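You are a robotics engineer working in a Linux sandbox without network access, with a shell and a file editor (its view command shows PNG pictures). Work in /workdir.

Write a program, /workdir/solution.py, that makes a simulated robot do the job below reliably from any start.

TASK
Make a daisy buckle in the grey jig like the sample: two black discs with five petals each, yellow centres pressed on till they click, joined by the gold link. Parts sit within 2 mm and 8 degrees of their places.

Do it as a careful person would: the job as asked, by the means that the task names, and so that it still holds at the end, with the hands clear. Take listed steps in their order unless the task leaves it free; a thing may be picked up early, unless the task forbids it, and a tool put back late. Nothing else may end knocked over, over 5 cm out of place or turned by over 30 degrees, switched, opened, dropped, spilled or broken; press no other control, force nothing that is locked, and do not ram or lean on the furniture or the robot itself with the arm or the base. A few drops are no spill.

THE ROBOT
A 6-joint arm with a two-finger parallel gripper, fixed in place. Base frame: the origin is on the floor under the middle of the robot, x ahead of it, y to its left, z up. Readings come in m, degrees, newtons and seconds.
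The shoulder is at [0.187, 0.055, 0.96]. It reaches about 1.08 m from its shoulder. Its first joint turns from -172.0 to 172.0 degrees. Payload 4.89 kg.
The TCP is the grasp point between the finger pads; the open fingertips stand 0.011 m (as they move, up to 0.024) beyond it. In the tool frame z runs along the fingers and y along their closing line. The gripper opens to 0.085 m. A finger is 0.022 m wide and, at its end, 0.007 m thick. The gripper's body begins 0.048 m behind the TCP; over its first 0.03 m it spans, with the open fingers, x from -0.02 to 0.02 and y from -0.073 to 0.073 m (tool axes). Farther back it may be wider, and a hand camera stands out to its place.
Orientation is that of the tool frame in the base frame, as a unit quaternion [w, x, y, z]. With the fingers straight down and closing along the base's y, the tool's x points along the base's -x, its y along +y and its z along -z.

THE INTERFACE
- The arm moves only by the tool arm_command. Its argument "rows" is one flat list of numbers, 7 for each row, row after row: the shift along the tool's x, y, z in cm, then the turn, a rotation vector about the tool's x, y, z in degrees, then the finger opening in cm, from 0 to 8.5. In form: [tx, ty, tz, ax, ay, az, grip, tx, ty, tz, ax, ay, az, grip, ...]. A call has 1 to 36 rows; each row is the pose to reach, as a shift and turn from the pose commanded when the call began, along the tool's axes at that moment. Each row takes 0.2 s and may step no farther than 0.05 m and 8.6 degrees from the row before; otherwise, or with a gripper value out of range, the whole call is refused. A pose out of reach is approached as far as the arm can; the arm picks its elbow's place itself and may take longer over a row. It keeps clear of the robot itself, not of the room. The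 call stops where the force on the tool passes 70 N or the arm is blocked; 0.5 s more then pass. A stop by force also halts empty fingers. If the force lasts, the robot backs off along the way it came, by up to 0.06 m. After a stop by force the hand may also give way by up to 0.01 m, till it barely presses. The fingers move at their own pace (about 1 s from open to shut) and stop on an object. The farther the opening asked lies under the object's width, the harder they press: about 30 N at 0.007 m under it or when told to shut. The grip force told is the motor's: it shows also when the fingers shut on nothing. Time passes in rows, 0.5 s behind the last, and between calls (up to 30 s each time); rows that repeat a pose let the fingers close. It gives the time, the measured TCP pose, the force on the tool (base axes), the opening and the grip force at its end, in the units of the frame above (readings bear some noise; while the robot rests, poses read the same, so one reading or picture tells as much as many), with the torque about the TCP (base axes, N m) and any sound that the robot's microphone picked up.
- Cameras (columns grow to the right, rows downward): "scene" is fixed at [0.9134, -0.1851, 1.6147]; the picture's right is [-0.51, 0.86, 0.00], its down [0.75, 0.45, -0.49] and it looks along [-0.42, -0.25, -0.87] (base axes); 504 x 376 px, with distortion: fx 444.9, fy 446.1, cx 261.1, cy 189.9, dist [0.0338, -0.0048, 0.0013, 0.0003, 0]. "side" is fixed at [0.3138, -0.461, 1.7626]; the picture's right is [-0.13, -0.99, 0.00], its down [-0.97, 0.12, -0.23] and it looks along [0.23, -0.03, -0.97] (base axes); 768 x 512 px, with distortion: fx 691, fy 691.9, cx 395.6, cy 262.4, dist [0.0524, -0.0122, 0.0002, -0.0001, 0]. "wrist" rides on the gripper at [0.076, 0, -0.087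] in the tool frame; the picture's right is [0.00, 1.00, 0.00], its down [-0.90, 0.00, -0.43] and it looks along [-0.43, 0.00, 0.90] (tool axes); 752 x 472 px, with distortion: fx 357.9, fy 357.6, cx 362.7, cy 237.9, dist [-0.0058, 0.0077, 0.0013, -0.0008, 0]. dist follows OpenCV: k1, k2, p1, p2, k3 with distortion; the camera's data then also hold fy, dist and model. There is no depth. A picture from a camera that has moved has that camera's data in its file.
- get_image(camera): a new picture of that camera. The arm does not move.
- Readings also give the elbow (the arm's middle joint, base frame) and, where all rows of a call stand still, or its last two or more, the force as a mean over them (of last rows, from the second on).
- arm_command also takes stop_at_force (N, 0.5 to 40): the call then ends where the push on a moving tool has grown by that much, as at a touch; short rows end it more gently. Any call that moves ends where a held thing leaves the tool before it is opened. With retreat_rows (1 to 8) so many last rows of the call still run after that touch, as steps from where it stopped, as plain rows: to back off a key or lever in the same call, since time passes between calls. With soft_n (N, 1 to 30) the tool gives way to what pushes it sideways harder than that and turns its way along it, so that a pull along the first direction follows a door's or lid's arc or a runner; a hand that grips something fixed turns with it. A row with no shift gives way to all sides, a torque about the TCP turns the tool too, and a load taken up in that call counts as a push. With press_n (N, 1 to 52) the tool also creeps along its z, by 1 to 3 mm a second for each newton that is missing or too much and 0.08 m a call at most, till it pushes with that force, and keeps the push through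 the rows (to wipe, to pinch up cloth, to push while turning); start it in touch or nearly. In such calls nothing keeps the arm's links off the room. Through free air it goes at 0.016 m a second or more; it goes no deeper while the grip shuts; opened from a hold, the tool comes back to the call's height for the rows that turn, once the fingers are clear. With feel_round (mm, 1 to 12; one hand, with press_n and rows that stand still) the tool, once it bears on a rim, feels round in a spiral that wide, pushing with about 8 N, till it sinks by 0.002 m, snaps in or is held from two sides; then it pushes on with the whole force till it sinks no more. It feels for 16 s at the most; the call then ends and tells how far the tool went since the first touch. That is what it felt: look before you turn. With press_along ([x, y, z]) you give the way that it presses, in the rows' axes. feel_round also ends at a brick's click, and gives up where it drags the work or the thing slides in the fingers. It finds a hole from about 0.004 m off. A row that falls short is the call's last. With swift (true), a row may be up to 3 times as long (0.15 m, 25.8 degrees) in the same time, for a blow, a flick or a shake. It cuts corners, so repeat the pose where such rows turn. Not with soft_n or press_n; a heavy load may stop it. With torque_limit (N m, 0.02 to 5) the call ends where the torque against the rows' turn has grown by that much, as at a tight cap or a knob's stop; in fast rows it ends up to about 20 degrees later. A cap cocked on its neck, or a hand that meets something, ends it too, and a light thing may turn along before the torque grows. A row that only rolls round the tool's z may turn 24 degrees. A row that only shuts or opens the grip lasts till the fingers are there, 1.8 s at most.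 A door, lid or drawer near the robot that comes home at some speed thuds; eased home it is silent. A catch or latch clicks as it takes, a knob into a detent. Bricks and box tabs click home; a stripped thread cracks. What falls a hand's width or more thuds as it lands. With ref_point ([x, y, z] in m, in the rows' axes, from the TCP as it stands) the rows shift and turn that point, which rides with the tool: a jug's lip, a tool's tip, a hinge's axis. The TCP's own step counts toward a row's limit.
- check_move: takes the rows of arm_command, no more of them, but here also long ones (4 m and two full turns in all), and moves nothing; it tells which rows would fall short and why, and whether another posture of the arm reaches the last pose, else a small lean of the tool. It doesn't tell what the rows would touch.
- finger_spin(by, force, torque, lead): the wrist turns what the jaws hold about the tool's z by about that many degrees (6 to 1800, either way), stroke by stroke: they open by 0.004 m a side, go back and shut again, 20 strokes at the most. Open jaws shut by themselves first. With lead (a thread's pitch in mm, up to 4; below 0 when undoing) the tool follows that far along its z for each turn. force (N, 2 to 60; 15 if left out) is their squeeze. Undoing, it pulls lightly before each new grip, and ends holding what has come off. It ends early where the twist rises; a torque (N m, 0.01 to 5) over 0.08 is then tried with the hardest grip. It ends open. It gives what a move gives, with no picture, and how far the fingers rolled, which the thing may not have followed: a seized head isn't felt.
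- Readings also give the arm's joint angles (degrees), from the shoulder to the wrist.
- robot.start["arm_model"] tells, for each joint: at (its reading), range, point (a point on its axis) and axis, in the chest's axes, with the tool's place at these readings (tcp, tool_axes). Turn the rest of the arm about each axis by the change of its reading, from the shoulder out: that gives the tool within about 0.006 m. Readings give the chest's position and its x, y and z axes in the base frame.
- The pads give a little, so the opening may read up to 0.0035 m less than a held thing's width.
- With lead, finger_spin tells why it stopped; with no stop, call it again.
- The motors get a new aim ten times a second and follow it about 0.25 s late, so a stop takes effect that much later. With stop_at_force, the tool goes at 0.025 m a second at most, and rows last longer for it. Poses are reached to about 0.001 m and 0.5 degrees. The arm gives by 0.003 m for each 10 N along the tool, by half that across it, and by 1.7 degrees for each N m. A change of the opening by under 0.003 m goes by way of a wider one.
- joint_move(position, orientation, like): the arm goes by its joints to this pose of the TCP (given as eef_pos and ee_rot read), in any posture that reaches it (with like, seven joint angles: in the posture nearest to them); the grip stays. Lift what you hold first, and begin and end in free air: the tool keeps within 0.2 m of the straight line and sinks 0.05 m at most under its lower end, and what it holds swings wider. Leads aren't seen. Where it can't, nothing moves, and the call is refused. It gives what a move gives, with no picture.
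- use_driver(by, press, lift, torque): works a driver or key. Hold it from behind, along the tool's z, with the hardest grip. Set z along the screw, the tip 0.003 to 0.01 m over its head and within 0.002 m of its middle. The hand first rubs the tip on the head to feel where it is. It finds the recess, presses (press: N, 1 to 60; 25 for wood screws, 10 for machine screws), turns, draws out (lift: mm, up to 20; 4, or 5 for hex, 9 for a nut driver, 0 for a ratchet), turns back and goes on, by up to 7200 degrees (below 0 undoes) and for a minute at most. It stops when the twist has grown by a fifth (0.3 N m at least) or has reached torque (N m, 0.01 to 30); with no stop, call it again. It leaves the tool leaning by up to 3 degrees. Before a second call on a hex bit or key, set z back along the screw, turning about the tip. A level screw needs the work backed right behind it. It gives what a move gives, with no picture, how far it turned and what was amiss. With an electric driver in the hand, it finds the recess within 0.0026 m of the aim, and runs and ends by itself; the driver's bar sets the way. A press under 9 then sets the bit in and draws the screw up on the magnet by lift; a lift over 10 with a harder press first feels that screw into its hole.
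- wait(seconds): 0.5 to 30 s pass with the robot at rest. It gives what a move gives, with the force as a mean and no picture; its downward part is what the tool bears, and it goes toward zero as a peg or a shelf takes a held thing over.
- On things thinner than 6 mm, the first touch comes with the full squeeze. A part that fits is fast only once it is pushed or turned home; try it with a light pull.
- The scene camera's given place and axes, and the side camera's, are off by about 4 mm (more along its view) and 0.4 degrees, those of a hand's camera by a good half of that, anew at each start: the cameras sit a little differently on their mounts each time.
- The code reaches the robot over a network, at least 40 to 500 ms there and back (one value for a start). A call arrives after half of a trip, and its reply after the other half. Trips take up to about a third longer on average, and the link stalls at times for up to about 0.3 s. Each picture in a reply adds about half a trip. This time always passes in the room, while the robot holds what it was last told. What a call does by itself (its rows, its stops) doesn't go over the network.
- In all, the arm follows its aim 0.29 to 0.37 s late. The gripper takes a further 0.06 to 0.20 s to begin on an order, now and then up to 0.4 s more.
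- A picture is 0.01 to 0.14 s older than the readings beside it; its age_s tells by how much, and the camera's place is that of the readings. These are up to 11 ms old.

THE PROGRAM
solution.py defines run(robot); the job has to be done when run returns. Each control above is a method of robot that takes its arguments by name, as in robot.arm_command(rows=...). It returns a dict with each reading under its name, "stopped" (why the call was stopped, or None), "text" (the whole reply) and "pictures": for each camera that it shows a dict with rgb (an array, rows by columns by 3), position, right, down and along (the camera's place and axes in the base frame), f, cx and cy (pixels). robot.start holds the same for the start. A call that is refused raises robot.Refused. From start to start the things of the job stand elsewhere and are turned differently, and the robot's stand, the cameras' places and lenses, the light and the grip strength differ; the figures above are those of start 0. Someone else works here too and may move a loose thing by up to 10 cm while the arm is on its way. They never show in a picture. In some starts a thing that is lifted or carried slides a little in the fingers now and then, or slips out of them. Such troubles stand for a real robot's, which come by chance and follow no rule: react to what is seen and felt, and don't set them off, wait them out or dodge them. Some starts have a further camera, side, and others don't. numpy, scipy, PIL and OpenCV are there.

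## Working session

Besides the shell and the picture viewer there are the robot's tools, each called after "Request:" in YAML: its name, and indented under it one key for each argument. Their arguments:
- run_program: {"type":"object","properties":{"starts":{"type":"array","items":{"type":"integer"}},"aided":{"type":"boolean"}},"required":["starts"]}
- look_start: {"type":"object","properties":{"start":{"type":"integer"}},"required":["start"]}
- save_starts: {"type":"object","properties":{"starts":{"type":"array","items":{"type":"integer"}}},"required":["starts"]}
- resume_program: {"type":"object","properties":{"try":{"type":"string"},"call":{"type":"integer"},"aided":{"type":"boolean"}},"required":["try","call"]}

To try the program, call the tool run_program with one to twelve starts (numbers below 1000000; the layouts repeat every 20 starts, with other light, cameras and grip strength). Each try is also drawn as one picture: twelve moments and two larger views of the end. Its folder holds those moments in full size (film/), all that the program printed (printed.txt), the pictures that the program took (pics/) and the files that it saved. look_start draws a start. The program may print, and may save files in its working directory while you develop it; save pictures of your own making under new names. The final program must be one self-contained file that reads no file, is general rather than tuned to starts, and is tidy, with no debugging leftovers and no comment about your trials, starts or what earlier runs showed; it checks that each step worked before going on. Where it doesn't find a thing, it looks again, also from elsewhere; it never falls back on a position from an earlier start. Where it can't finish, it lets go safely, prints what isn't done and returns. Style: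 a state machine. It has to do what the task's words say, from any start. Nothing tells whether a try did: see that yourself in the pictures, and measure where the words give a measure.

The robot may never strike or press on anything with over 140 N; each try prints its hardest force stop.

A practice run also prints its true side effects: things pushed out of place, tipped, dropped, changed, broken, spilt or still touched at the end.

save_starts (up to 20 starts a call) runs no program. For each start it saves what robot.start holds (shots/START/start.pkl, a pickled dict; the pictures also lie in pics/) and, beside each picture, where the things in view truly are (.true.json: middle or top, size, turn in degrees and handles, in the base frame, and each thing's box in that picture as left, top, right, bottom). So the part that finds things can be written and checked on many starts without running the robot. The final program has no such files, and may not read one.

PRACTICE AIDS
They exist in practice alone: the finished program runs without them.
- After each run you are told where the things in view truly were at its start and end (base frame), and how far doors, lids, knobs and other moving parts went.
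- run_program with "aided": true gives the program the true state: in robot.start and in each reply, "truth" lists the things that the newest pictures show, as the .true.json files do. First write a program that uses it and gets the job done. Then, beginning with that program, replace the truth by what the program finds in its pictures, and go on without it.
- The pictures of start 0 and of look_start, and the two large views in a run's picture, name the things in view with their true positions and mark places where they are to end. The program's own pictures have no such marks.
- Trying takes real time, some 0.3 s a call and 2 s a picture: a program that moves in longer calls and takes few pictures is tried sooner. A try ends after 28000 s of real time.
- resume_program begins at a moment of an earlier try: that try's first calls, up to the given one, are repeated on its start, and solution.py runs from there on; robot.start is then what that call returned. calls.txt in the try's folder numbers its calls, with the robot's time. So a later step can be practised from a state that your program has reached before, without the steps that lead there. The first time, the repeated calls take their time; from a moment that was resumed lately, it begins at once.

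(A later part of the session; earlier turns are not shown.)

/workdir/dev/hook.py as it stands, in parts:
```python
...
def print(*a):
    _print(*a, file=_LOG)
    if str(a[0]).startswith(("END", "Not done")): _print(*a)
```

```bash
cd /workdir && cat src/p4_place.py
```

```text
# ---------------------------------------------------------------- the workplace

SUPPLIES_FROM = 80.0     # jars, a glass and other supplies stand this far behind the jig's middle
SAMPLE_FROM = -215.0     # the sample stands on its easel this far to the right of it


@dataclass(eq=False)
class Seat:
    """A part's place in the buckle."""
    kind: Kind
    on: list             # the seats of the discs that bear it
    local: Pose = None
    found: Pose = None   # where the part was last seen sitting
    filled: bool = False
    clicked: bool = False


class Workplace:
    """What is known of the table: jig, tile, seats, loose parts and the clutter round them."""

    def __init__(self, jig):
        self.jig = jig
        self.slabs = [(jig, JIG_HALF, JIG_TOP)]
        self.discs = [Seat(DISC, [], pocket) for pocket in POCKETS]
        self.seats = (self.discs + [Seat(PETAL, [disc], recess) for disc in self.discs for recess in RECESSES]
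                      + [Seat(CENTRE, [disc], ON_CENTRE_PIN) for disc in self.discs] + [Seat(LINK, self.discs)])
        self.loose = []
        self.plan = Plan(jig.p + (0, 80, 0), (280, 520), 4.0)
        self.heights = np.full(self.plan.grid.shape[:2], 130.0, np.float32)
        self.ceilings = []
        # The glass and the brown card cannot be told from the table, so whole zones are kept clear.
        x, y, _ = np.moveaxis(self.plan.grid - jig.p, -1, 0)
        self.zones = TABLE + np.select([x > SUPPLIES_FROM, (x > -135) & (y < SAMPLE_FROM)], [105, 85], 0)

    def find_tile(self, views):
        """Measure the tile anew; it lies loose on the table."""
        rough, _ = Plan(self.jig.p + (0, 150, 0), (260, 330), 3.0).find_slab(views, TILE_HALF, TILE_TOP)
        tile = rough and fit(TILE_EDGES, rough, views, reaches=(6, 4, 2))
        if tile: print("[0] tile", tile.pose.p, tile.pose.yaw, tile.score)  # DBG
        if tile and tile.score > 0.35:
            self.slabs[1:] = [(tile.pose, TILE_HALF, TILE_TOP)]

    def seat_pose(self, seat):
        if seat.kind is DISC:
            return self.jig @ seat.local
        if seat.kind is LINK:
            a, b = (disc.found(ON_TAB_PIN) for disc in seat.on)
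            askew = wrap(bearing(a - b) - self.jig.yaw)      # the holes have enough play to take up half of this
            return Pose.level((a + b) / 2, self.jig.yaw + np.clip(askew / 2, -3, 3))
        return seat.on[0].found @ seat.local

    def seated(self):
        return [Part(seat.kind, seat.found) for seat in self.seats if seat.filled]

    def on_jig(self, points, margin=0.0):
        return np.all(abs(self.jig.inverse()(points)[..., :2]) < np.add(JIG_HALF, margin), axis=-1)

    def on_buckle(self, point):
        return self.floor(point) > TABLE + JIG_TOP

    def floor(self, points, margin=0.0):
        """The height of the table, the tile, the jig or the buckle under the points."""
        boxes, ovals = [(pose.shifted(top * UP), half) for pose, half, top in self.slabs], []
        for part in self.seated() if self.on_jig(points).any() else []:
            *half, top = part.kind.shape.corners.max(0)
            ovals.append((part.pose.shifted((top + 0.3) * UP), half))
            if part.kind is DISC:
                boxes += [(part.pose @ Pose.level(middle, 0), half) for middle, half in DISC_FITTINGS]
        heights = np.full(np.shape(points)[:-1], TABLE)
        for tops, order in ((boxes, np.inf), (ovals, 2)):
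            for top, half in tops:
                local = top.inverse()(points)[..., :2] / np.maximum(np.add(half, margin), 0.01)
                heights = np.maximum(heights, top.p[2] * (np.linalg.norm(local, order, axis=-1) < 1))
        return heights

    def without_seated(self, view, tint):
        """The picture with the seated petals or yellow parts painted dark, so that only strays remain."""
        solids = [part.pose(corners + unit(corners)) for part in self.seated() if part.kind.tint == tint != BLACK
                  for corners in [part.kind.shape.corners]]
        return view.painted(solids, (0.35 * float(self.wood(view)[0]),) * 3) if solids else view

    def wood(self, view):
        points = self.plan.grid[::2, ::2]
        return wood_colour(view, points[self.floor(points, 12) == TABLE][None])

    def shows(self, view, part):
        """Whether the picture has the part's colour where its top should be, and not on the ground round it."""
        kind, middle = part.kind, part.pose.p
        ring = middle + circle(kind.radius + 6)
        ring[:, 2] = self.floor(ring)
        same_ground = (ring[:, 2] == self.floor(middle, -3)) | (kind is DISC)
        around = view.colours(ring[same_ground] if same_ground.sum() > 4 else ring)
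        contrast = np.median(np.log(view.colours(part.top())) @ kind.tint) - np.median(np.log(around) @ kind.tint)
        return contrast > LEAST_CONTRAST[kind.tint] and self.is_coloured(view, part)

    def is_coloured(self, view, part):
        share = has_colour(view.colours(part.top()) / self.wood(view), part.kind.tint).mean()
        return share > (0.85 if part.kind is DISC else 0.6)

    def lies_level(self, part):
        foot = part.pose(part.kind.shape.corners)[:, 2].min()
        return part.score > part.kind.plain and foot < self.floor(part.pose.p) + 1 and not self.on_jig(part.pose.p)

    def among_supplies(self, point):
        return point[0] > self.jig.p[0] + SUPPLIES_FROM + 15

    def in_work_area(self, part):
        """The sample and the spare clay shapes lie outside this area, and the jig's studs are no parts."""
        x, y, _ = part.pose.p - self.jig.p
        stud = min(spacing(part.pose.p, stud) for stud in self.jig(JIG_STUDS)) < 8 and part.score < 0.6
        return -215 < x < 185 and (-400 if part.kind is DISC or x < -135 else SAMPLE_FROM) < y < 530 and not stud

    def search(self, views, plan, height):
        """The things that look like loose parts in these pictures."""
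        parts = []
        for tint in (BLACK, WHITE, YELLOW):
            cleared = [self.without_seated(view, tint) for view in views]
            for spot in plan.spots(cleared, tint, height):
                if tint == BLACK and any(disc.filled and spacing(spot, disc.found.p) < 30 for disc in self.discs):
                    continue
                part = glimpse(cleared, tint, spot, self.floor(spot, -3))
                least = 0.15 if self.on_buckle(part.pose.p) else 0.5 if self.on_jig(part.pose.p) else 0.35
                if part.score > (0.3 if tint == BLACK else least) and self.in_work_area(part):
                    votes = [self.shows(view, part) for view in cleared
                             if view.sees(view.project(part.pose.p + circle(0.8 * part.kind.radius))).all()]
                    if sum(votes) > (0.6 if self.among_supplies(spot) else 0.3) * len(votes):
                        parts.append(part)
        return distinct(sorted(parts, key=lambda part: -part.score))

    def strays(self, views):
        """The loose parts on the jig."""
        return [part for part in self.search(views, Plan(self.jig.p, (100, 100), 1.5), 22) if self.on_jig(part.pose.p)]

    def is_laden(self, seat, views):
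        """Whether other parts lie on the seat's part and hide it."""
        if seat.kind is PETAL:
            return any(part.kind.tint == YELLOW and part.score > 0.6
                       and spacing(part.pose.p, seat.found.p) < part.kind.radius + 3 for part in self.strays(views))
        return any(other.filled and seat in other.on for other in self.seats)

    def carve(self, view):
        """Lower the bound on the clutter's height wherever the picture sees through to the bare table."""
        colours = (cv2.GaussianBlur(view.rgb, (0, 0), 1.5) + 6) / self.wood(view)
        red, green, blue = np.moveaxis(np.log(colours), -1, 0)
        bare = np.uint8((abs(red - blue) < 0.2) & (abs(green - (red + blue) / 2) < 0.07) & (abs(red + 0.2) < 0.6))
        for pose, half, top in self.slabs:
            outline = rectangle(half[0] + 2, half[1] + 2)
            cv2.fillConvexPoly(bare, view.outline(pose(stack((outline, 0), (outline, top)))), 1)
        bare = cv2.morphologyEx(bare, cv2.MORPH_OPEN, np.ones((7, 7), np.uint8)) & view.clear
        for z in range(0, 130, 10):
            free = cv2.remap(bare, np.float32(view.project(self.plan.grid + z * UP)), None, cv2.INTER_NEAREST) > 0
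            self.heights[free] = np.minimum(self.heights[free], z)

    def map_clutter(self):
        """Turn the carved heights into ceilings that keep the hand off by several margins."""
        table = np.zeros(self.heights.shape, np.uint8)
        cv2.fillConvexPoly(table, cv2.convexHull(cv2.findNonZero(np.uint8(self.heights == 0))), 1)
        heights = self.heights * cv2.erode(table, disk(3), borderValue=0)
        for part in self.loose + self.seated():
            if part.sure or not self.among_supplies(part.pose.p):
                heights[np.linalg.norm((self.plan.grid - part.pose.p)[..., :2], axis=-1) < part.kind.radius + 12] = 0
        heights = cv2.morphologyEx(heights, cv2.MORPH_OPEN, disk(1))
        self.ceilings = [(weight, TABLE + cv2.dilate(heights, disk(cells))) for weight, cells in
                         ((1.0, 1), (0.15, 4), (0.02, 10))]
        self.ceilings += [(0.03, self.zones), (0.15, cv2.erode(np.float32(self.zones), disk(6)))]

    def clutter_cost(self, points):
        cells = self.plan.cells(points)
        return sum(weight * np.clip((ceiling[cells] - points[:, 2]) / 10, 0, 1).sum()
                   for weight, ceiling in self.ceilings)

    def is_clear(self, points):
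        return np.all(points[:, 2] > self.zones[self.plan.cells(points)]) and self.clutter_cost(points) < 0.5

    def crowding(self, points, part):
        """How many of the points run into loose parts other than this one."""
        count = 0
        for other in self.loose:
            if not same_thing(part, other):
                frame = Pose.level(other.pose.p, other.pose.yaw).inverse()
                local = frame(points) / (abs(frame(other.pose(other.kind.shape.corners))).max(0) + 4.0)
                count += np.sum((np.hypot(local[:, 0], local[:, 1]) < 1) & (local[:, 2] < 1))
        return count

    def room(self, part):
        """For each cell of the plan, how far the table round it is bare, but for this part."""
        points = self.plan.grid
        taken = (self.heights > 0) | (self.floor(points) > TABLE)
        for other in [part] + self.loose:
            near = np.linalg.norm((points - other.pose.p)[..., :2], axis=-1) < other.kind.radius + 12
            taken = taken & ~(near & (self.floor(points) == TABLE)) if other is part else taken | near
        return self.plan.cell * cv2.distanceTransform(np.uint8(~taken), cv2.DIST_L2, 5)

    def free_spots(self, part):
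        """Points before the jig and the tile that have room for the part and the fingers, and how much room."""
        points = self.plan.grid[::4, ::4]
        x, y, _ = np.moveaxis(points - self.jig.p, -1, 0)
        room = np.where((x < 20) & (y > -140) & (y < 440), self.room(part)[::4, ::4], 0)
        free = room >= min(part.kind.radius + 40, 0.8 * room.max())
        return points[free], room[free]


def disk(radius):
    return cv2.getStructuringElement(cv2.MORPH_ELLIPSE, (2 * radius + 1,) * 2)


def same_thing(a, b):
    return a.kind.tint == b.kind.tint and spacing(a.pose.p, b.pose.p) < max(a.kind.radius, b.kind.radius) + 2


def distinct(parts):
    return [part for i, part in enumerate(parts) if not any(same_thing(part, other) for other in parts[:i])]


# ---------------------------------------------------------------- planning grasps

@dataclass
class Grasp:
    part: Part
    hand: Pose       # the tool as it takes hold
    held: Pose       # the part in the tool's frame
    yaw: float
    width: float
    opening: float
    cost: float
    shut: float = 0.0       # the opening to which the fingers are told to close


@dataclass
class Transfer:
    grasp: Grasp
    target: Pose         # the part as it is let go
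    seat: Seat = None    # None where the part is set down on the table
    swings: tuple = ()   # the hand's orientations by which the part is rolled over on the spot

    @property
    def release(self):
        return self.target @ self.grasp.held.inverse()


ROLL = 65.0      # a part let go with the hand leaning this far falls on to its next face
BANK = 7.0       # the fingers' closing line slopes this much along a petal that lies on its tapering side
HOVER = 9.0      # from this height a part is lowered on to the table


class Planner:
    """Chooses how to take hold of a part and where to bring it."""

    def __init__(self, arm, place):
        self.arm, self.place = arm, place
        self.random = np.random.default_rng(0)
        self.failures = 0      # since the last success; the more, the more varied are the grasps that are tried
        self.used = []         # the hand's poses with which parts were to be moved since then

    def succeeded(self):
        self.failures, self.used = 0, []

    def whim(self):
        return self.failures * self.random.random()

    def workable(self, hand):
        return self.arm.reaches(hand, hand.shifted(25 * UP))

    def grasp(self, part, yaw, lean, ahead, tips, play=10.0, bank=0.0):
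        """The grasp whose pads' middle lies ahead of the part's along yaw, with the tips that high over its foot."""
        R = hand_down(yaw, lean) @ rot("x", bank)
        corners = part.pose(part.kind.shape.corners)
        across = (corners - part.pose.p) @ R[:, 1]
        width, middle = np.ptp(across), part.pose.p + R[:, 1] * (across.max() + across.min()) / 2
        contacts = corners[across > across.max() - 0.3], corners[across < across.min() + 0.3]
        hand = Pose(at_height(middle + ahead * heading(yaw), 0) - finger_reach(width) * R[:, 2], R)
        ends = hand(np.vstack([fingertips(width), fingertips(width + play)]))
        least = corners[:, 2].min() + tips - ends[:, 2].min()
        height = max(least, (self.place.floor(ends, 1.5) + min(tips, 0.8) - ends[:, 2]).max())
        hand = hand.shifted(height * UP)
        end = hand(finger_reach(width) * UP)
        off_middle = (sum(contact.mean(0) for contact in contacts) / 2 - end) @ heading(yaw)
        bite = min(contact[:, 2].max() for contact in contacts) - end[2] + off_middle * np.tan(np.radians(lean))
        points = hand(hand_points(width + play))
        cost = (self.place.clutter_cost(points) + 3 * self.place.crowding(points, part) + abs(lean) / 10
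                + 2 * max(0, 3 - bite) ** 2 + 25 * max(0, 2.2 - bite) + 5 * max(0, abs(off_middle) - 8)
                + (height - least) + (10 - play) / 3 + 1.5 * self.whim())
        held = hand.inverse() @ part.pose
        return Grasp(part, hand, held, yaw, width, width + play, cost)

    def seating_grasps(self, part):
        """The grasps with which the fingers fit between the part's neighbours in the buckle."""
        kind, leans = part.kind, (0, -7, 7, -14, 14)
        if kind is PETAL:
            ways = [(turned, lean, ahead) for turned, ahead in ((0, 7.5), (180, -7.5)) for lean in leans]
        elif kind is LINK:
            ways = [(turned, lean, 0) for turned in (0, 180) for lean in leans]
        elif kind is CENTRE:
            ways = [(turned, 0, 0) for turned in range(0, 360, 30)]
        else:
            ways = [(side + turned, lean, ahead) for side in (0, 180) for turned in (0, 22, -22, 44, -44)
                    for lean, ahead in ((0, 0), (-8, 5), (-15, 7))]
        grasps = [self.grasp(part, part.pose.yaw + turned, lean, ahead, kind.tips) for turned, lean, ahead in ways]
        for grasp in grasps:
            in_view = grasp.held.R[0, 0] * {PETAL: -1, DISC: 1}.get(kind, 0)
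            grasp.cost += 0.8 * (in_view < 0)
        return grasps

    def moving_grasps(self, part):
        """Grasps that serve to bring the part to a better place."""
        is_round = part.kind is DISC or part.kind is CENTRE and part.lie != "side"
        grasps = []
        for turned in range(0, 360, 15):
            if part.kind is DISC and abs(heading(turned)[0]) < 0.7:
                continue
            askew = 0 if is_round else abs(wrap(4 * turned)) / 4
            for lean, ahead, play in product((0, -12, -24), (0, 5, -5, 8, -8), (10, 5)):
                grasp = self.grasp(part, part.pose.yaw + turned, lean, ahead, 1.5, play)
                lengthwise = part.kind is PETAL and grasp.width > 15
                repeats = sum(spacing(hand.p, grasp.hand.p) < 10 and np.sum(hand.R * grasp.hand.R) > 2.7
                              for hand in self.used)
                grasp.cost += askew / 6 + abs(ahead) / 20 + lengthwise * (8 if part.lie == "side" else 2) + 2 * repeats
                grasps.append(grasp)
        return grasps

    def rolling_grasps(self, part):
        """Grasps at the pads' front edge, about whose closing line the part can be tipped towards upright."""
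        if part.lie == "flipped":
            grasps = [self.grasp(part, part.pose.yaw + turned, -9, -7, 0.8)
                      for turned in (range(0, 360, 30) if part.kind is CENTRE else (90, -90))]
        else:
            yaw = bearing(-part.pose.R[:, 2])
            bank = -BANK * (part.kind is PETAL) * round(heading(yaw + 90) @ part.pose.R[:, 0])
            grasps = [self.grasp(part, yaw, 0, -7, 0.5, 7, bank)]
        if part.kind is PETAL and part.lie != "end":
            for grasp in grasps:
                grasp.shut = grasp.width - 4.5      # held by its ends, a petal shoots out of a hard grip
        return grasps

    def best(self, grasps):
        return next((grasp for grasp in sorted(grasps, key=lambda g: g.cost) if self.workable(grasp.hand)), None)

    def seating(self, part, seats):
        spins = {CENTRE: range(0, 360, 30), LINK: (0, 180)}.get(part.kind, (0,))
        options = []
        for grasp in self.seating_grasps(part):
            for seat, spin in product(seats, spins) if self.workable(grasp.hand) else ():
                transfer = Transfer(grasp, self.place.seat_pose(seat) @ Pose.level(0 * UP, spin), seat)
                hand = transfer.release
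                cost = (grasp.cost + self.place.clutter_cost(hand(hand_points(grasp.width + 4))) + 0.3 * hand.R[0, 0]
                        + np.linalg.norm(turn_between(hand.R, grasp.hand.R)) / 600 + self.whim() / 2)
                options.append((cost, transfer))
        options.sort(key=lambda option: option[0])
        return next((transfer for _, transfer in options if self.workable(transfer.release)), None)

    def hindrance(self, hand, grasp):
        """The cost of what is in the way of the hand at this pose."""
        points = hand(hand_points(grasp.opening))
        return (self.place.clutter_cost(points) + 3 * self.place.crowding(points, grasp.part)
                + 3 * np.sum(points[:, 2] < self.place.floor(points, 5) - 1))

    def resting(self, grasp, spot, R):
        """The hand in the orientation R, with the part over the spot and touching the table."""
        corners = np.vstack([grasp.held(grasp.part.kind.shape.corners), fingertips(grasp.width)])
        return Pose(at_height(spot - R @ grasp.held.p, TABLE - (corners @ R[2]).min()), R)

    def rolling(self, part):
        """Tip the part over where it lies, after turning it to where the hand has room to lean."""
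        if self.place.room(part)[self.place.plan.cells(part.pose.p)] < 28:
            return None
        grasps = self.rolling_grasps(part)
        options = []
        for grasp, turned in product(grasps, range(-150, 151, 30) if len(grasps) < 3 else (0,)):
            swings = rot("z", turned) @ grasp.hand.R, hand_down(grasp.yaw + turned, ROLL)
            way = [grasp.hand.shifted(HOVER * UP)]
            for R in swings:
                way += way[-1].swung(R, grasp.held.p, 25)
            hand = self.resting(grasp, part.pose.p, swings[-1])
            way = [grasp.hand, *way, hand, hand.shifted(50 * UP)]
            cost = max(self.hindrance(pose, grasp) for pose in way) + abs(turned) / 90 + self.whim()
            options.append((cost, way, Transfer(replace(grasp, cost=cost), hand @ grasp.held, swings=swings)))
        options.sort(key=lambda option: option[0])
        return next((transfer for _, way, transfer in options if self.arm.reaches(*way)), None)

    def setting_down(self, grasp):
        """Bring the part to a free spot of the table."""
        spots, rooms = self.place.free_spots(grasp.part)
        shoulder = self.arm.kinematics.points[0]
        awkward = [spacing(spot, grasp.hand.p) / 100 + abs(spacing(spot, shoulder) - 620) / 60 + max(0, 65 - room) / 12
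                   + self.place.clutter_cost(spot + circle(70) + 60 * UP) for spot, room in zip(spots, rooms)]
        options = []
        for i, turned in product(np.argsort(awkward)[:40], range(0, 360, 30)):
            hand = self.resting(grasp, spots[i], rot("z", turned) @ grasp.hand.R)
            options.append((awkward[i] + self.hindrance(hand, grasp) + self.random.random(), hand))
        options.sort(key=lambda option: option[0])
        return next((Transfer(grasp, hand @ grasp.held) for _, hand in options if self.workable(hand)), None)

    def plan(self, part, seats):
        """Seat the part if it can be done at once; else roll it or bring it to a better place first."""
        transfer = None
        if part.level and part.lie != "upright":
            transfer = self.rolling(part)
        elif part.level and seats:
            transfer = self.seating(part, seats)
        if transfer is None or transfer.grasp.cost > 7 + self.failures:
            grasp = self.best(self.moving_grasps(part))
            if grasp and (transfer is None or grasp.cost + 5 < transfer.grasp.cost):
                self.used.append(grasp.hand)
                transfer = self.setting_down(grasp) or transfer
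        if transfer is None:
            raise Setback(f"a {part.kind.name} lies where the hand cannot take it")
        return transfer
```

View /workdir/runs/026_start229/film.png

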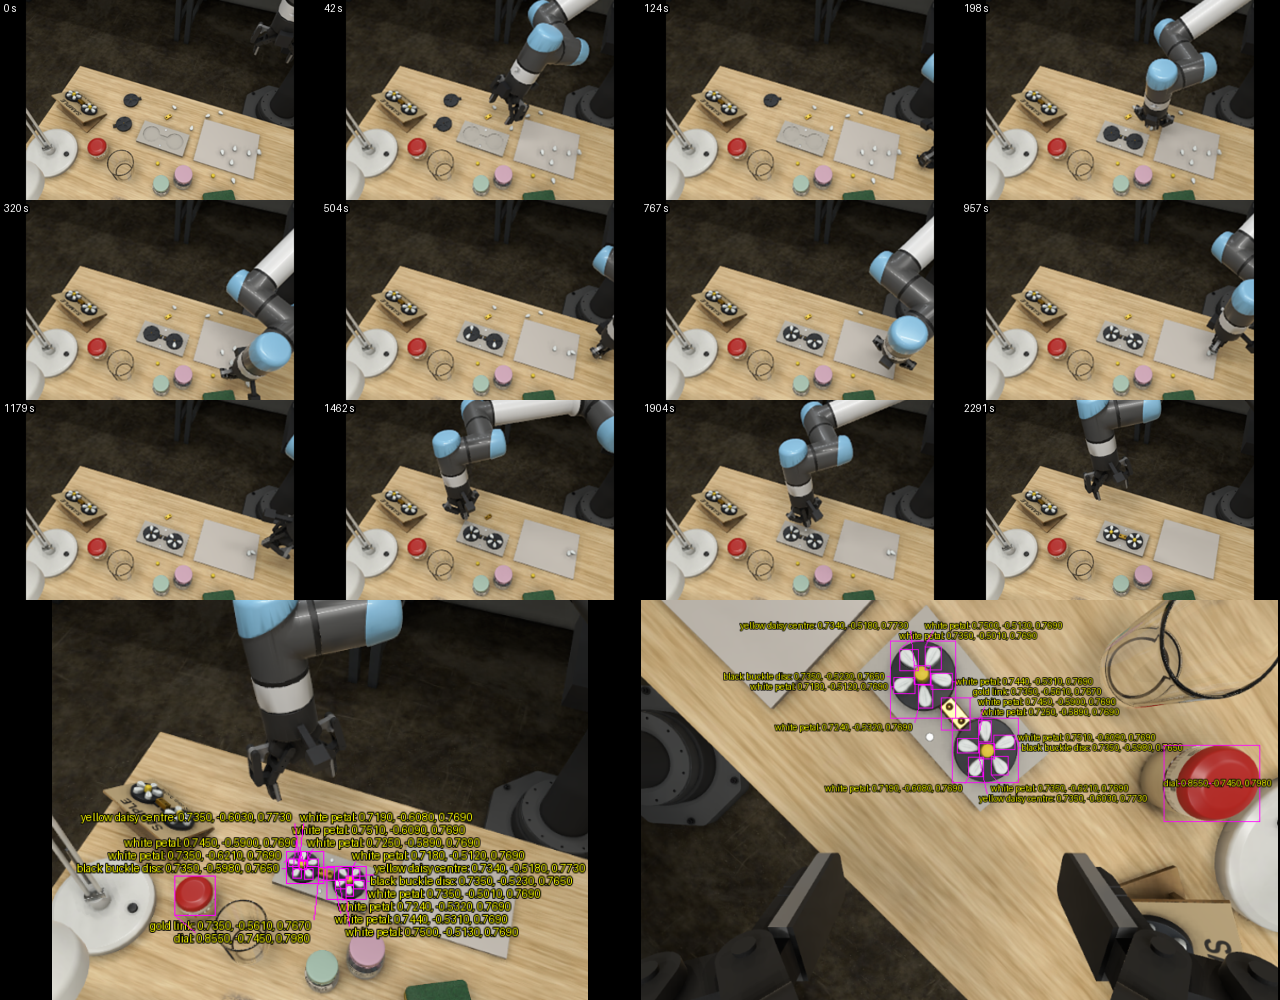

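```bash
cd /workdir && python3 - <<'E'
L=[l.split() for l in open('runs/026_start229/calls.txt')]
m={'get_image':'i','joint_move':'j','arm_command':'a'}
s=''.join(m.get(l[3],'?') for l in L)
for i in range(0,len(s),50): print(i+1, L[i][1], s[i:i+50])
E
cat dev/hook.py; cat dev/probe.py | head -40
```

```text
1 0.2 iajijijijijijijiajjijjjijjjijjjijjjiajijjiajjjaajj
51 101.2 jjaajajijjiajjjajjjijaajjiajijjajiajjjajjjijaajjia
101 193.1 jijjiajjjajjjijjjajjjajjjaajjiajijiajjiajaaajajiji
151 282.5 jijijijijijiajijjajiajajjijijijijijijijiajijjjiaja
201 385.2 jjjijaajjiajijjajiajjjajjjjijaajjiajijjjiajjjajjji
251 476.9 ajjjaajajijjiajjjajjjijaajjiajijjiajjjajjjijjjaajj
301 574.3 iajijjiaajajijijijijijijijiajijjiajjjajjjijjjaajji
351 663.8 ajijjiaajajijijijijijijijiajijjiajajjjijjjajjjajaa
401 755.3 jjiajijijjiaajajijijijijijijijiajijjiaajajijijijij
451 843.4 ijijijiajijjiaajajijijijijijijijijiajijjiajjjajjji
501 936.7 jaajjiajijjiaajajijijijijijijijiajijjiaajajijijiji
551 1031.6 jijijijiajijjiaajajijijijijijijijijiajijjiaajajiji
601 1125.1 jijijijijijijiajijjiaajajijijijijijijijiajijjiaaja
651 1226.0 jijijijijijijijiajijjiaajajijijijijijijijijiajijji
701 1317.0 aajajijijijijijijijijiajijjiaajajijijijijijijijiaj
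751 1414.6 ijjiaajajijijijijijijijiajijjiaajajijijijijijijiji
801 1510.0 jiajijjiaajajijijijijijijijijiajijjiaajajijijijiji
851 1591.5 jijijiajijjiaajajijijijijijijijiajijjiaajajijijiji
901 1684.0 jijijijijiajijjiaajajijijijijijijijijiajijjiaajaji
951 1774.1 jijijijijijijiajijjiajjjaaajajijijijijijijijiajijj
1001 1869.7 iaajajijijijijijijijijiajijjiajjjaaajajijijijijiji
1051 1953.7 jijijiajiajjiajjjaajjjaajajijjiajajjjijaajjiajijji
1101 2054.5 ajjajjjijjjaajjiajijjajiajjjajjjjijjjaajjiajjajjia
1151 2145.3 jijjajiajjjaajjjjaajjiajjiajajjjijjjaajjiajjajjiaj
1201 2244.4 ijjiajjjajjjijajjjaajjijijijja


import json as _json
np.set_printoptions(precision=2, suppress=True, linewidth=200)
_VIEWS = []
_CROPS = []
_SEATS = []


def debug(job, *a):
    if _SEATS:
        print("  seats", " ".join(_SEATS)); _SEATS.clear()
    if a[0] == "STATE":
        job._state = a[1]
        if a[1] in ("choose", "inspect", "pick", "insert", "check_jig"): return
    print(f"[{len(_VIEWS)}]", *[f"{x:.2f}" if isinstance(x, (float, np.floating)) else x for x in a])


def debug_view(job, picture):
    _VIEWS.append(dict(pic={k: np.asarray(v).tolist() for k, v in picture.items() if k != "rgb"}, width=job.arm.width,
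                       p=job.arm.pose.p.tolist(), R=job.arm.pose.R.tolist(), state=job._state, mount=job.mount.tolist()))
    _json.dump(_VIEWS, open("views.json", "w"))
    if len(_VIEWS) > 330:
        debug_end(job)
        raise RuntimeError("dev abort")


def _crop(view, shape, pose, text, size):
    pts, n = shape.edges(pose, view)
    uv = view.project(pose(pts)); c = np.round(view.project(pose.p)); s = 160 / size
    im = cv2.getRectSubPix(np.uint8(np.clip(view.rgb, 0, 255)), (size, size), (float(c[0]), float(c[1])))
    im = cv2.resize(im, (160, 160), interpolation=cv2.INTER_CUBIC)
    for q, ok in zip((uv - c + size / 2) * s - 0.5, view.sees(uv)):
        if 0 <= q[0] < 159 and 0 <= q[1] < 159: im[int(round(q[1])), int(round(q[0]))] = (255, 0, 0) if ok else (0, 0, 255)
    cv2.putText(im, text, (2, 10), 0, 0.36, (0, 255, 0), 1)
    _CROPS.append(im)
    ims = _CROPS + [0 * im] * (-len(_CROPS) % 10)
    cv2.imwrite("crops.png", np.vstack([np.hstack(ims[i:i + 10]) for i in range(0, len(ims), 10)])[..., ::-1])


def debug_part(job, what, part, view):
    debug(job, what, part.kind.name, part.lie, part.score, (part.pose.p - job.place.jig.p), f"yaw {part.pose.yaw:.0f}", f"mark {mark_evidence(view, part):.1f}")
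    _VIEWS[-1].setdefault("parts", []).append(dict(what=what, kind=part.kind.name, p=part.pose.p.tolist(), R=part.pose.R.tolist()))
    _crop(view, part.kind.shape, part.pose, f"{len(_VIEWS)} {what[:4]} {part.lie[:4]} {part.score:.2f}", 240 if part.kind is DISC else 80)


def debug_parts(job):
    debug(job, "loose", [(p.kind.name[0], round(p.score, 2), *np.round(p.pose.p - job.place.jig.p)[:2].astype(int).tolist()) for p in job.place.loose])


def debug_seat(job, seat, found, pose, turned, view, right):
    _SEATS.append(f"{seat.kind.name[0]}{'' if right else '!!'}:{found.score:.2f}/{spacing(found.pose.p, pose.p):.1f}/{turned:.0f}")
    _VIEWS[-1].setdefault("seats", []).append(dict(kind=seat.kind.name, i=job.place.seats.index(seat), p=found.pose.p.tolist(), yaw=found.pose.yaw, gp=pose.p.tolist(), gyaw=pose.yaw, score=found.score, seen=found.seen))
    if not right:
        _crop(view, SUNK_SHAPES.get(seat.kind, seat.kind.shape), found.pose, f"{len(_VIEWS)} seat {found.score:.2f}", 200 if seat.kind is DISC else 80)


def debug_end(job):
    _json.dump(_VIEWS, open("views.json", "w"))
    print("END setbacks", job.setbacks, "transfers", job.transfers, "pictures", len(_VIEWS))


_LOG = open("log.txt", "w", buffering=1)
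_print = print


def print(*a):
    _print(*a, file=_LOG)
    if str(a[0]).startswith(("END", "Not done")): _print(*a)


# ---- practice only: does the link or a petal click under a push?
_finish = Job.finish


def finish(self):
    arm, place = self.arm, self.place
    if place and place.seats[-1].filled:
        for seat, half, force in ((place.seats[-1], 4.5, 30.0), (place.seats[2], 5.0, 25.0)):
            top = seat.found.p + half * UP
            hand = Pose(top + finger_reach(0) * UP, hand_down(self.outward(top), 0))
            if not arm.reaches(hand):
                continue
            arm.grip(0); self.travel(hand.shifted(8 * UP)); arm.snapped = False
            arm.lower(8 + 0.45 * force + 3, force)
            print("[0] PROBE", seat.kind.name, round(arm.pose.p[2] - hand.p[2], 2), arm.force, arm.stopped and 1, arm.snapped)
            self.rise()
    return _finish(self)


Job.finish = finish
```

```bash
cd /workdir && cat src/p3_parts.py
```

```text
# ---------------------------------------------------------------- the parts

def stack(*layers):
    """Corners of a solid from (outline, z) layers."""
    return np.vstack([np.c_[np.asarray(outline)[:, :2], np.full(len(outline), z)] for outline, z in layers])


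def circle(radius):
    return arc((0, 0), radius, 0, count=36)[0]


def hole(middle, radius, z):
    points, outward = arc(middle, radius, z, count=16)
    return points, -outward


class DiscShape(Solid):
    """A disc and its tab, which points along x."""

    def __init__(self, lowest=-4.0):
        super().__init__(stack((circle(29), lowest), (circle(29), 4.0)),
                         Drawing(lines([(30.5, -7), (40, -7), (40, 7), (30.5, 7)], 0.4, 1.5, closed=False)))

    def silhouette(self, pose, view, count):
        points, normals = super().silhouette(pose, view, 3 * count // 2)
        rim = (points[:, 0] < 0) | (abs(points[:, 1]) > 8.5)
        return points[rim], normals[rim]


def petal_shape(lowest=-5.0):
    half = np.array([(-8.8, 1.5), (-5, 3.6), (-0.3, 5.3), (4, 5.9), (7.4, 4.5), (9.2, 1.8)])
    outline = 0.99 * np.vstack([half * [1, -1], half[::-1]])
    return Solid(stack((outline, lowest), (outline, 3.2), (0.65 * outline, 4.9)))


@dataclass(eq=False)
class Kind:
    """A kind of part. Its frame sits half its height up; a petal's x points to its round end."""
    name: str
    shape: Solid
    height: float
    radius: float
    tint: tuple      # weights of log red, green and blue under which it outshines its surroundings
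    rests: dict      # the ways in which it may lie, each with its orientations
    tips: float      # how high over its foot the fingertips have to stay for it to be seated
    entry: float     # how high over its seat it rests if it misses the recess or the pin
    sunk: float      # how high over its seat it is at most once it has found it
    plain: float     # the match of its outline, from straight above, that shows it to lie on level ground
    channels: tuple = (1, 1, 1)     # how much red, green and blue count for its outline


UPRIGHT, FLIPPED, ON_SIDE, ON_END = [np.eye(3)], [rot("x", 180)], [rot("x", 90)], [rot("y", 89)]
BLACK, WHITE, YELLOW = (-1, 0, 0), (0, 0, 1), (0.7, 0.3, -1)
LEAST_CONTRAST = {BLACK: 0.55, WHITE: 0.13, YELLOW: 0.5}

DISC = Kind("disc", DiscShape(), 8.0, 29.0, BLACK, {"upright": UPRIGHT}, 4.2, 3.0, 0.9, 0.7)
PETAL = Kind("petal", petal_shape(), 10.0, 9.0, WHITE,
             {"upright": UPRIGHT, "flipped": FLIPPED, "end": ON_END,
              "side": [rot("y", -20) @ rot("x", roll) for roll in (90, -90)]}, 3.5, 2.5, 0.9, 0.79)
CENTRE = Kind("centre", Solid(stack((circle(6.4), -6), (circle(6.4), 3.3), (circle(4.2), 5.9))), 12.0, 6.5, YELLOW,
              {"upright": UPRIGHT, "flipped": FLIPPED, "side": ON_SIDE},
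              6.0, 5.0, 3.9, 0.6, (0.7, 0.7, 1.4))
LINK = Kind("link", Solid(stack((rectangle(12.9, 6.4), -4.5), (rectangle(12.9, 6.4), 4.3)),
                          Drawing(hole((8, 0), 3, 4.3), hole((-8, 0), 3, 4.3))), 9.0, 13.0, YELLOW,
            {"upright": UPRIGHT, "side": ON_SIDE, "end": ON_END}, 2.0, 8.0, 2.3, 0.62)
KINDS = DISC, PETAL, CENTRE, LINK

JIG_HALF = (85.0, 42.0)
JIG_TOP = 11.0
POCKET_AT = 43.0
JIG_EDGES = Drawing(lines(rectangle(*JIG_HALF), JIG_TOP, 5),
                    arc((POCKET_AT, 0), 29.7, JIG_TOP, -160, 160), arc((-POCKET_AT, 0), 29.7, JIG_TOP, 20, 340))
JIG_STUDS = np.array([(0, 32, JIG_TOP), (0, -32, JIG_TOP)])
TILE_HALF = (100.0, 82.5)
TILE_TOP = 6.0
TILE_EDGES = Drawing(lines(rectangle(*TILE_HALF), TILE_TOP, 6))

# The discs' places in the jig's frame, and the other parts' places in the frame of their disc.
POCKETS = [Pose.level((POCKET_AT, 0, 12), 180), Pose.level((-POCKET_AT, 0, 12), 0)]
RECESSES = [Pose.level(16.8 * heading(angle) + 7.2 * UP, angle) for angle in (180, 108, -108, 36, -36)]
ON_CENTRE_PIN = Pose.level(11.2 * UP, 0)
ON_TAB_PIN = np.array([35.0, 0.0, 5.2])
# A disc's tab and pins: the middle of the top, and half the length and width.
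DISC_FITTINGS = [((34.5, 0, 0.7), (6, 7)), ((35, 0, 8.7), (1.5, 1.5)), ((0, 0, 10.2), (1.5, 1.5))]
SUNK_SHAPES = {DISC: DiscShape(lowest=-1.0), PETAL: petal_shape(lowest=-3.0)}


# ---------------------------------------------------------------- finding things

@dataclass(eq=False)
class Part:
    kind: Kind
    pose: Pose
    lie: str = "upright"
    score: float = 0.0
    sure: bool = False      # whether its kind is known from a close look
    level: bool = False     # whether it is known to lie on level ground

    def top(self):
        """A ring of points on its upper side."""
        return self.pose.p + circle({DISC: 17, CENTRE: 4.4}.get(self.kind, 2.5)) + 0.4 * self.kind.height * UP


def hole_evidence(view, pose, middle):
    inside, around = (view.colours(pose(circle(radius) + middle))[:, 0].mean() for radius in (1.2, 4.6))
    return float(np.clip((np.log(around / inside) - 0.25) / 0.15, -1, 1))


def mark_evidence(view, part):
    """From -1 to 1: whether a petal's groove or another part's holes show where the pose has them."""
    pose = part.pose
    if part.kind is PETAL and view.faces(pose.p, pose.R[:, 2]):
        across = np.arange(-3, 3.1, 0.5)
        grid = np.array([(x, y, 4.3) for y in across for x in range(-3, 7)])
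        profile = np.log(view.colours(pose(grid)).sum(1)).reshape(len(across), -1).mean(1)
        depth = ((profile[:-8] + profile[8:]) / 2 - profile[4:-4]).max()
        return float(np.clip((depth - 0.016) / 0.012, -1, 1))
    if part.kind is CENTRE and view.faces(pose.p, -pose.R[:, 2]):
        return hole_evidence(view, pose, (0, 0, -6))
    if part.kind is LINK and view.faces(pose.p, pose.R[:, 2]):
        return min(hole_evidence(view, pose, (x, 0, 4.3)) for x in (-8, 8))
    return 0.0


def match_outline(view, kind, point, floor, within, lies, yaw_step):
    """For each way of lying, the pose near the point whose outline best matches the picture."""
    middle = np.round(view.project(at_height(point, floor + kind.height / 2)))
    scale = view.focal[0] / np.linalg.norm(view.camera.p - at_height(point, floor))
    slack = int(np.ceil(within * scale))
    half = slack + int(2.2 * (kind.radius + 4) * scale)
    grid = middle + np.stack(np.meshgrid(*[np.arange(-half, half + 1)] * 2), -1)
    tint = cv2.GaussianBlur(np.log(view.sample(grid)) @ np.float32(kind.tint), (0, 0), 1.0)
    slope_y, slope_x = np.gradient(tint) * view.sees(grid)
    shifts = np.stack(np.meshgrid(*[np.arange(-slack, slack + 1, 1 + slack // 16)] * 2), -1).reshape(-1, 2)

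    def match(lie, R):
        pose = kind.shape.resting(point, R, floor)
        points, normals = kind.shape.edges(pose, view, 28)
        pixels = np.round(view.project(pose(points)) - middle).astype(int) + half
        x, y = np.moveaxis(np.clip(pixels + shifts[:, None], 0, 2 * half), -1, 0)
        fall = -(slope_x[y, x] * normals[:, 0] + slope_y[y, x] * normals[:, 1])
        scores = (fall / (abs(fall) + 0.04)).mean(1)
        place = view.locate(view.project(pose.p) + shifts[scores.argmax()], pose.p[2])
        return Part(kind, Pose(place, R), lie, float(scores.max()))

    return [max((match(lie, rot("z", yaw) @ R) for yaw in range(0, 360, yaw_step)), key=lambda part: part.score)
            for lie in lies for R in kind.rests[lie]]


def best_guess(guesses, views):
    """Fit each guess to the pictures and take the one that they bear out best."""
    parts = []
    for guess in guesses:
        found = fit(guess.kind.shape, guess.pose, views, reaches=(4, 3, 2, 1.5), channels=guess.kind.channels)
        parts.append(Part(guess.kind, found.pose, guess.lie, found.score * min(1, found.seen / 0.6)))
    return max(parts, key=lambda part: part.score + 0.04 * (part.lie == "upright")
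               + 0.3 * np.clip(sum(mark_evidence(view, part) for view in views), -1, 1))


def side_turns(kind):
    """The turns about the vertical after which a part on its side looks much the same from above."""
    return range(0, 360, 90 if kind is CENTRE else 180)


def look_alikes(part):
    """The poses that a rough look from above does not tell from the part's own."""
    if part.kind is DISC:
        return [Part(DISC, Pose.level(part.pose.p + lift * UP, part.pose.yaw + turned))
                for lift in (0, 4, 8, 12) for turned in (0, -4, 4)]
    if part.lie in ("upright", "flipped"):
        return [part]
    return [Part(part.kind, Pose(part.pose.p, rot("z", part.pose.yaw + turned) @ R), part.lie)
            for turned in side_turns(part.kind) for R in part.kind.rests[part.lie]]


def identify(view, tint, point, floor):
    """The part of this tint near the point, and the way it lies, from a picture taken straight above it."""
    guesses = [guess for kind in KINDS if kind.tint == tint
               for guess in match_outline(view, kind, point, floor(point), 13, kind.rests, 6 if kind is DISC else 15)]
    for guess in guesses:
        height = guess.kind.shape.resting(guess.pose.p, guess.pose.R, floor(guess.pose.p)).p[2]
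        guess.pose = Pose(view.locate(view.project(guess.pose.p), height), guess.pose.R)
    return best_guess([alike for guess in guesses for alike in look_alikes(guess)], [view])


def find_top(part, from_above, from_sides):
    """Which way round a part lies on its side. Where a petal has its dome is plain from above."""
    ways = [way for way in look_alikes(part) if part.kind is not PETAL or way.pose.R[:, 2] @ part.pose.R[:, 2] > 0]
    return best_guess([best_guess(ways, [from_above] + from_sides)], [from_above])


def wood_colour(view, points):
    """The colour of the table top, which most of the points have to lie on."""
    pixels = view.project(points)
    colours = view.sample(pixels)[view.sees(pixels)]
    if len(colours) < 50:
        return np.ones(3, np.float32)
    colours = colours[colours[:, 0] > 0.5 * np.percentile(colours[:, 0], 90)]
    warm = warmth(colours)
    return np.median(colours[abs(warm - np.sort(warm)[int(0.65 * len(warm))]) < 0.08], axis=0)


def has_colour(colours, tint):
    """Which of the colours, taken relative to the wood's, are of the tint."""
    if tint == BLACK:
        return colours[..., 0] < 0.5
    if tint == YELLOW:
        return (warmth(colours) > 0.2) & (colours[..., 0] > 0.35)
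    return (warmth(colours) < -0.15) & (colours[..., 2] > 0.75)


class Plan:
    """A level grid on the table, on which pictures are laid over one another."""

    def __init__(self, middle, half, cell):
        self.cell = cell
        x, y = np.meshgrid(*[np.arange(-h, h + cell / 2, cell) for h in half])
        self.grid = at_height(middle, TABLE) + np.stack([x, y, 0 * x], -1)

    def cells(self, points):
        """Row and column indices of the cells nearest to the points."""
        index = np.round((np.asarray(points) - self.grid[0, 0]) / self.cell).astype(int)
        return np.clip(index[..., 1], 0, len(self.grid) - 1), np.clip(index[..., 0], 0, self.grid.shape[1] - 1)

    def layers(self, views, height, feature):
        """A feature of the colours, which are taken relative to the wood's: one masked layer a picture."""
        layers = []
        for view in views:
            pixels = view.project(self.grid + height * UP)
            colours = view.sample(pixels) / wood_colour(view, self.grid[::3, ::3])
            layers.append(np.ma.array(feature(colours), mask=~view.sees(pixels)))
        return np.ma.stack(layers)

    def blur(self, image, size):
        return cv2.GaussianBlur(np.float32(image), (0, 0), size / self.cell)

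    def find_slab(self, views, half, top):
        """The pose of the grey rectangle of this size, and how clearly it shows."""
        grey = self.layers(views, top, lambda c: warmth(c) < -0.2).mean(0).filled(0)
        grey *= self.layers(views, top, lambda c: c[..., 0] > 0.35).mean(0).filled(0)
        size = int((np.hypot(*half) + 15) / self.cell)
        x, y = np.meshgrid(*[self.cell * np.arange(-size, size + 1)] * 2)
        best = None, 0.0
        for yaw in range(0, 180, 3):
            c, s, _ = heading(yaw)
            outside = np.maximum(abs(c * x + s * y) - half[0], abs(c * y - s * x) - half[1])
            inner, ring = outside < 0, (outside > 3) & (outside < 12)
            match = cv2.filter2D(np.float32(grey), -1, np.float32(inner / inner.sum() - ring / ring.sum()))
            _, peak, _, (i, j) = cv2.minMaxLoc(match)
            if peak > best[1]:
                best = Pose.level(self.grid[j, i], yaw), peak
        return best

    def spots(self, views, tint, height):
        """Where a patch of the tint and of about a part's size is bounded on all sides."""
        radii = np.arange(*((22, 34) if tint == BLACK else (4.5, 13)), self.cell) / self.cell
        size = int(radii[-1]) + 1

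        def enclosure(colours):
            slope_y, slope_x = np.gradient(self.blur(np.log(colours) @ np.float32(tint), 1.0), self.cell)
            falls = []
            for x, y, _ in map(heading, range(0, 360, 20)):
                spoke = np.zeros((2 * size + 1,) * 2, np.uint8)
                spoke[np.round(size + y * radii).astype(int), np.round(size + x * radii).astype(int)] = 1
                falls.append(np.maximum(cv2.dilate(np.float32(-x * slope_x - y * slope_y), spoke), 0))
            weakest = np.sort(falls, axis=0)[:12]
            return self.blur((weakest / (weakest + 0.03)).mean(0), 1.5)

        strength = np.float32(self.layers(views, height, enclosure).max(0).filled(0))
        peaks = (strength == cv2.dilate(strength, np.ones((2 * size + 1,) * 2, np.uint8))) & (strength > 0.55)
        return self.grid[peaks][np.argsort(-strength[peaks])][:40]


def glimpse(views, tint, spot, floor):
    """What the nearest of some pictures from afar suggests to lie at the spot."""
    kinds = [kind for kind in KINDS if kind.tint == tint]
    around = at_height(spot, floor + 5) + 1.2 * circle(kinds[-1].radius)[::3]
    view = min(views, key=lambda view: spacing(view.camera.p, spot) - 1000 * view.sees(view.project(around)).mean())
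    return max((match_outline(view, kind, spot, floor, 9, ["upright"], 20)[0] for kind in kinds),
               key=lambda part: part.score + 0.3 * mark_evidence(view, part))
```

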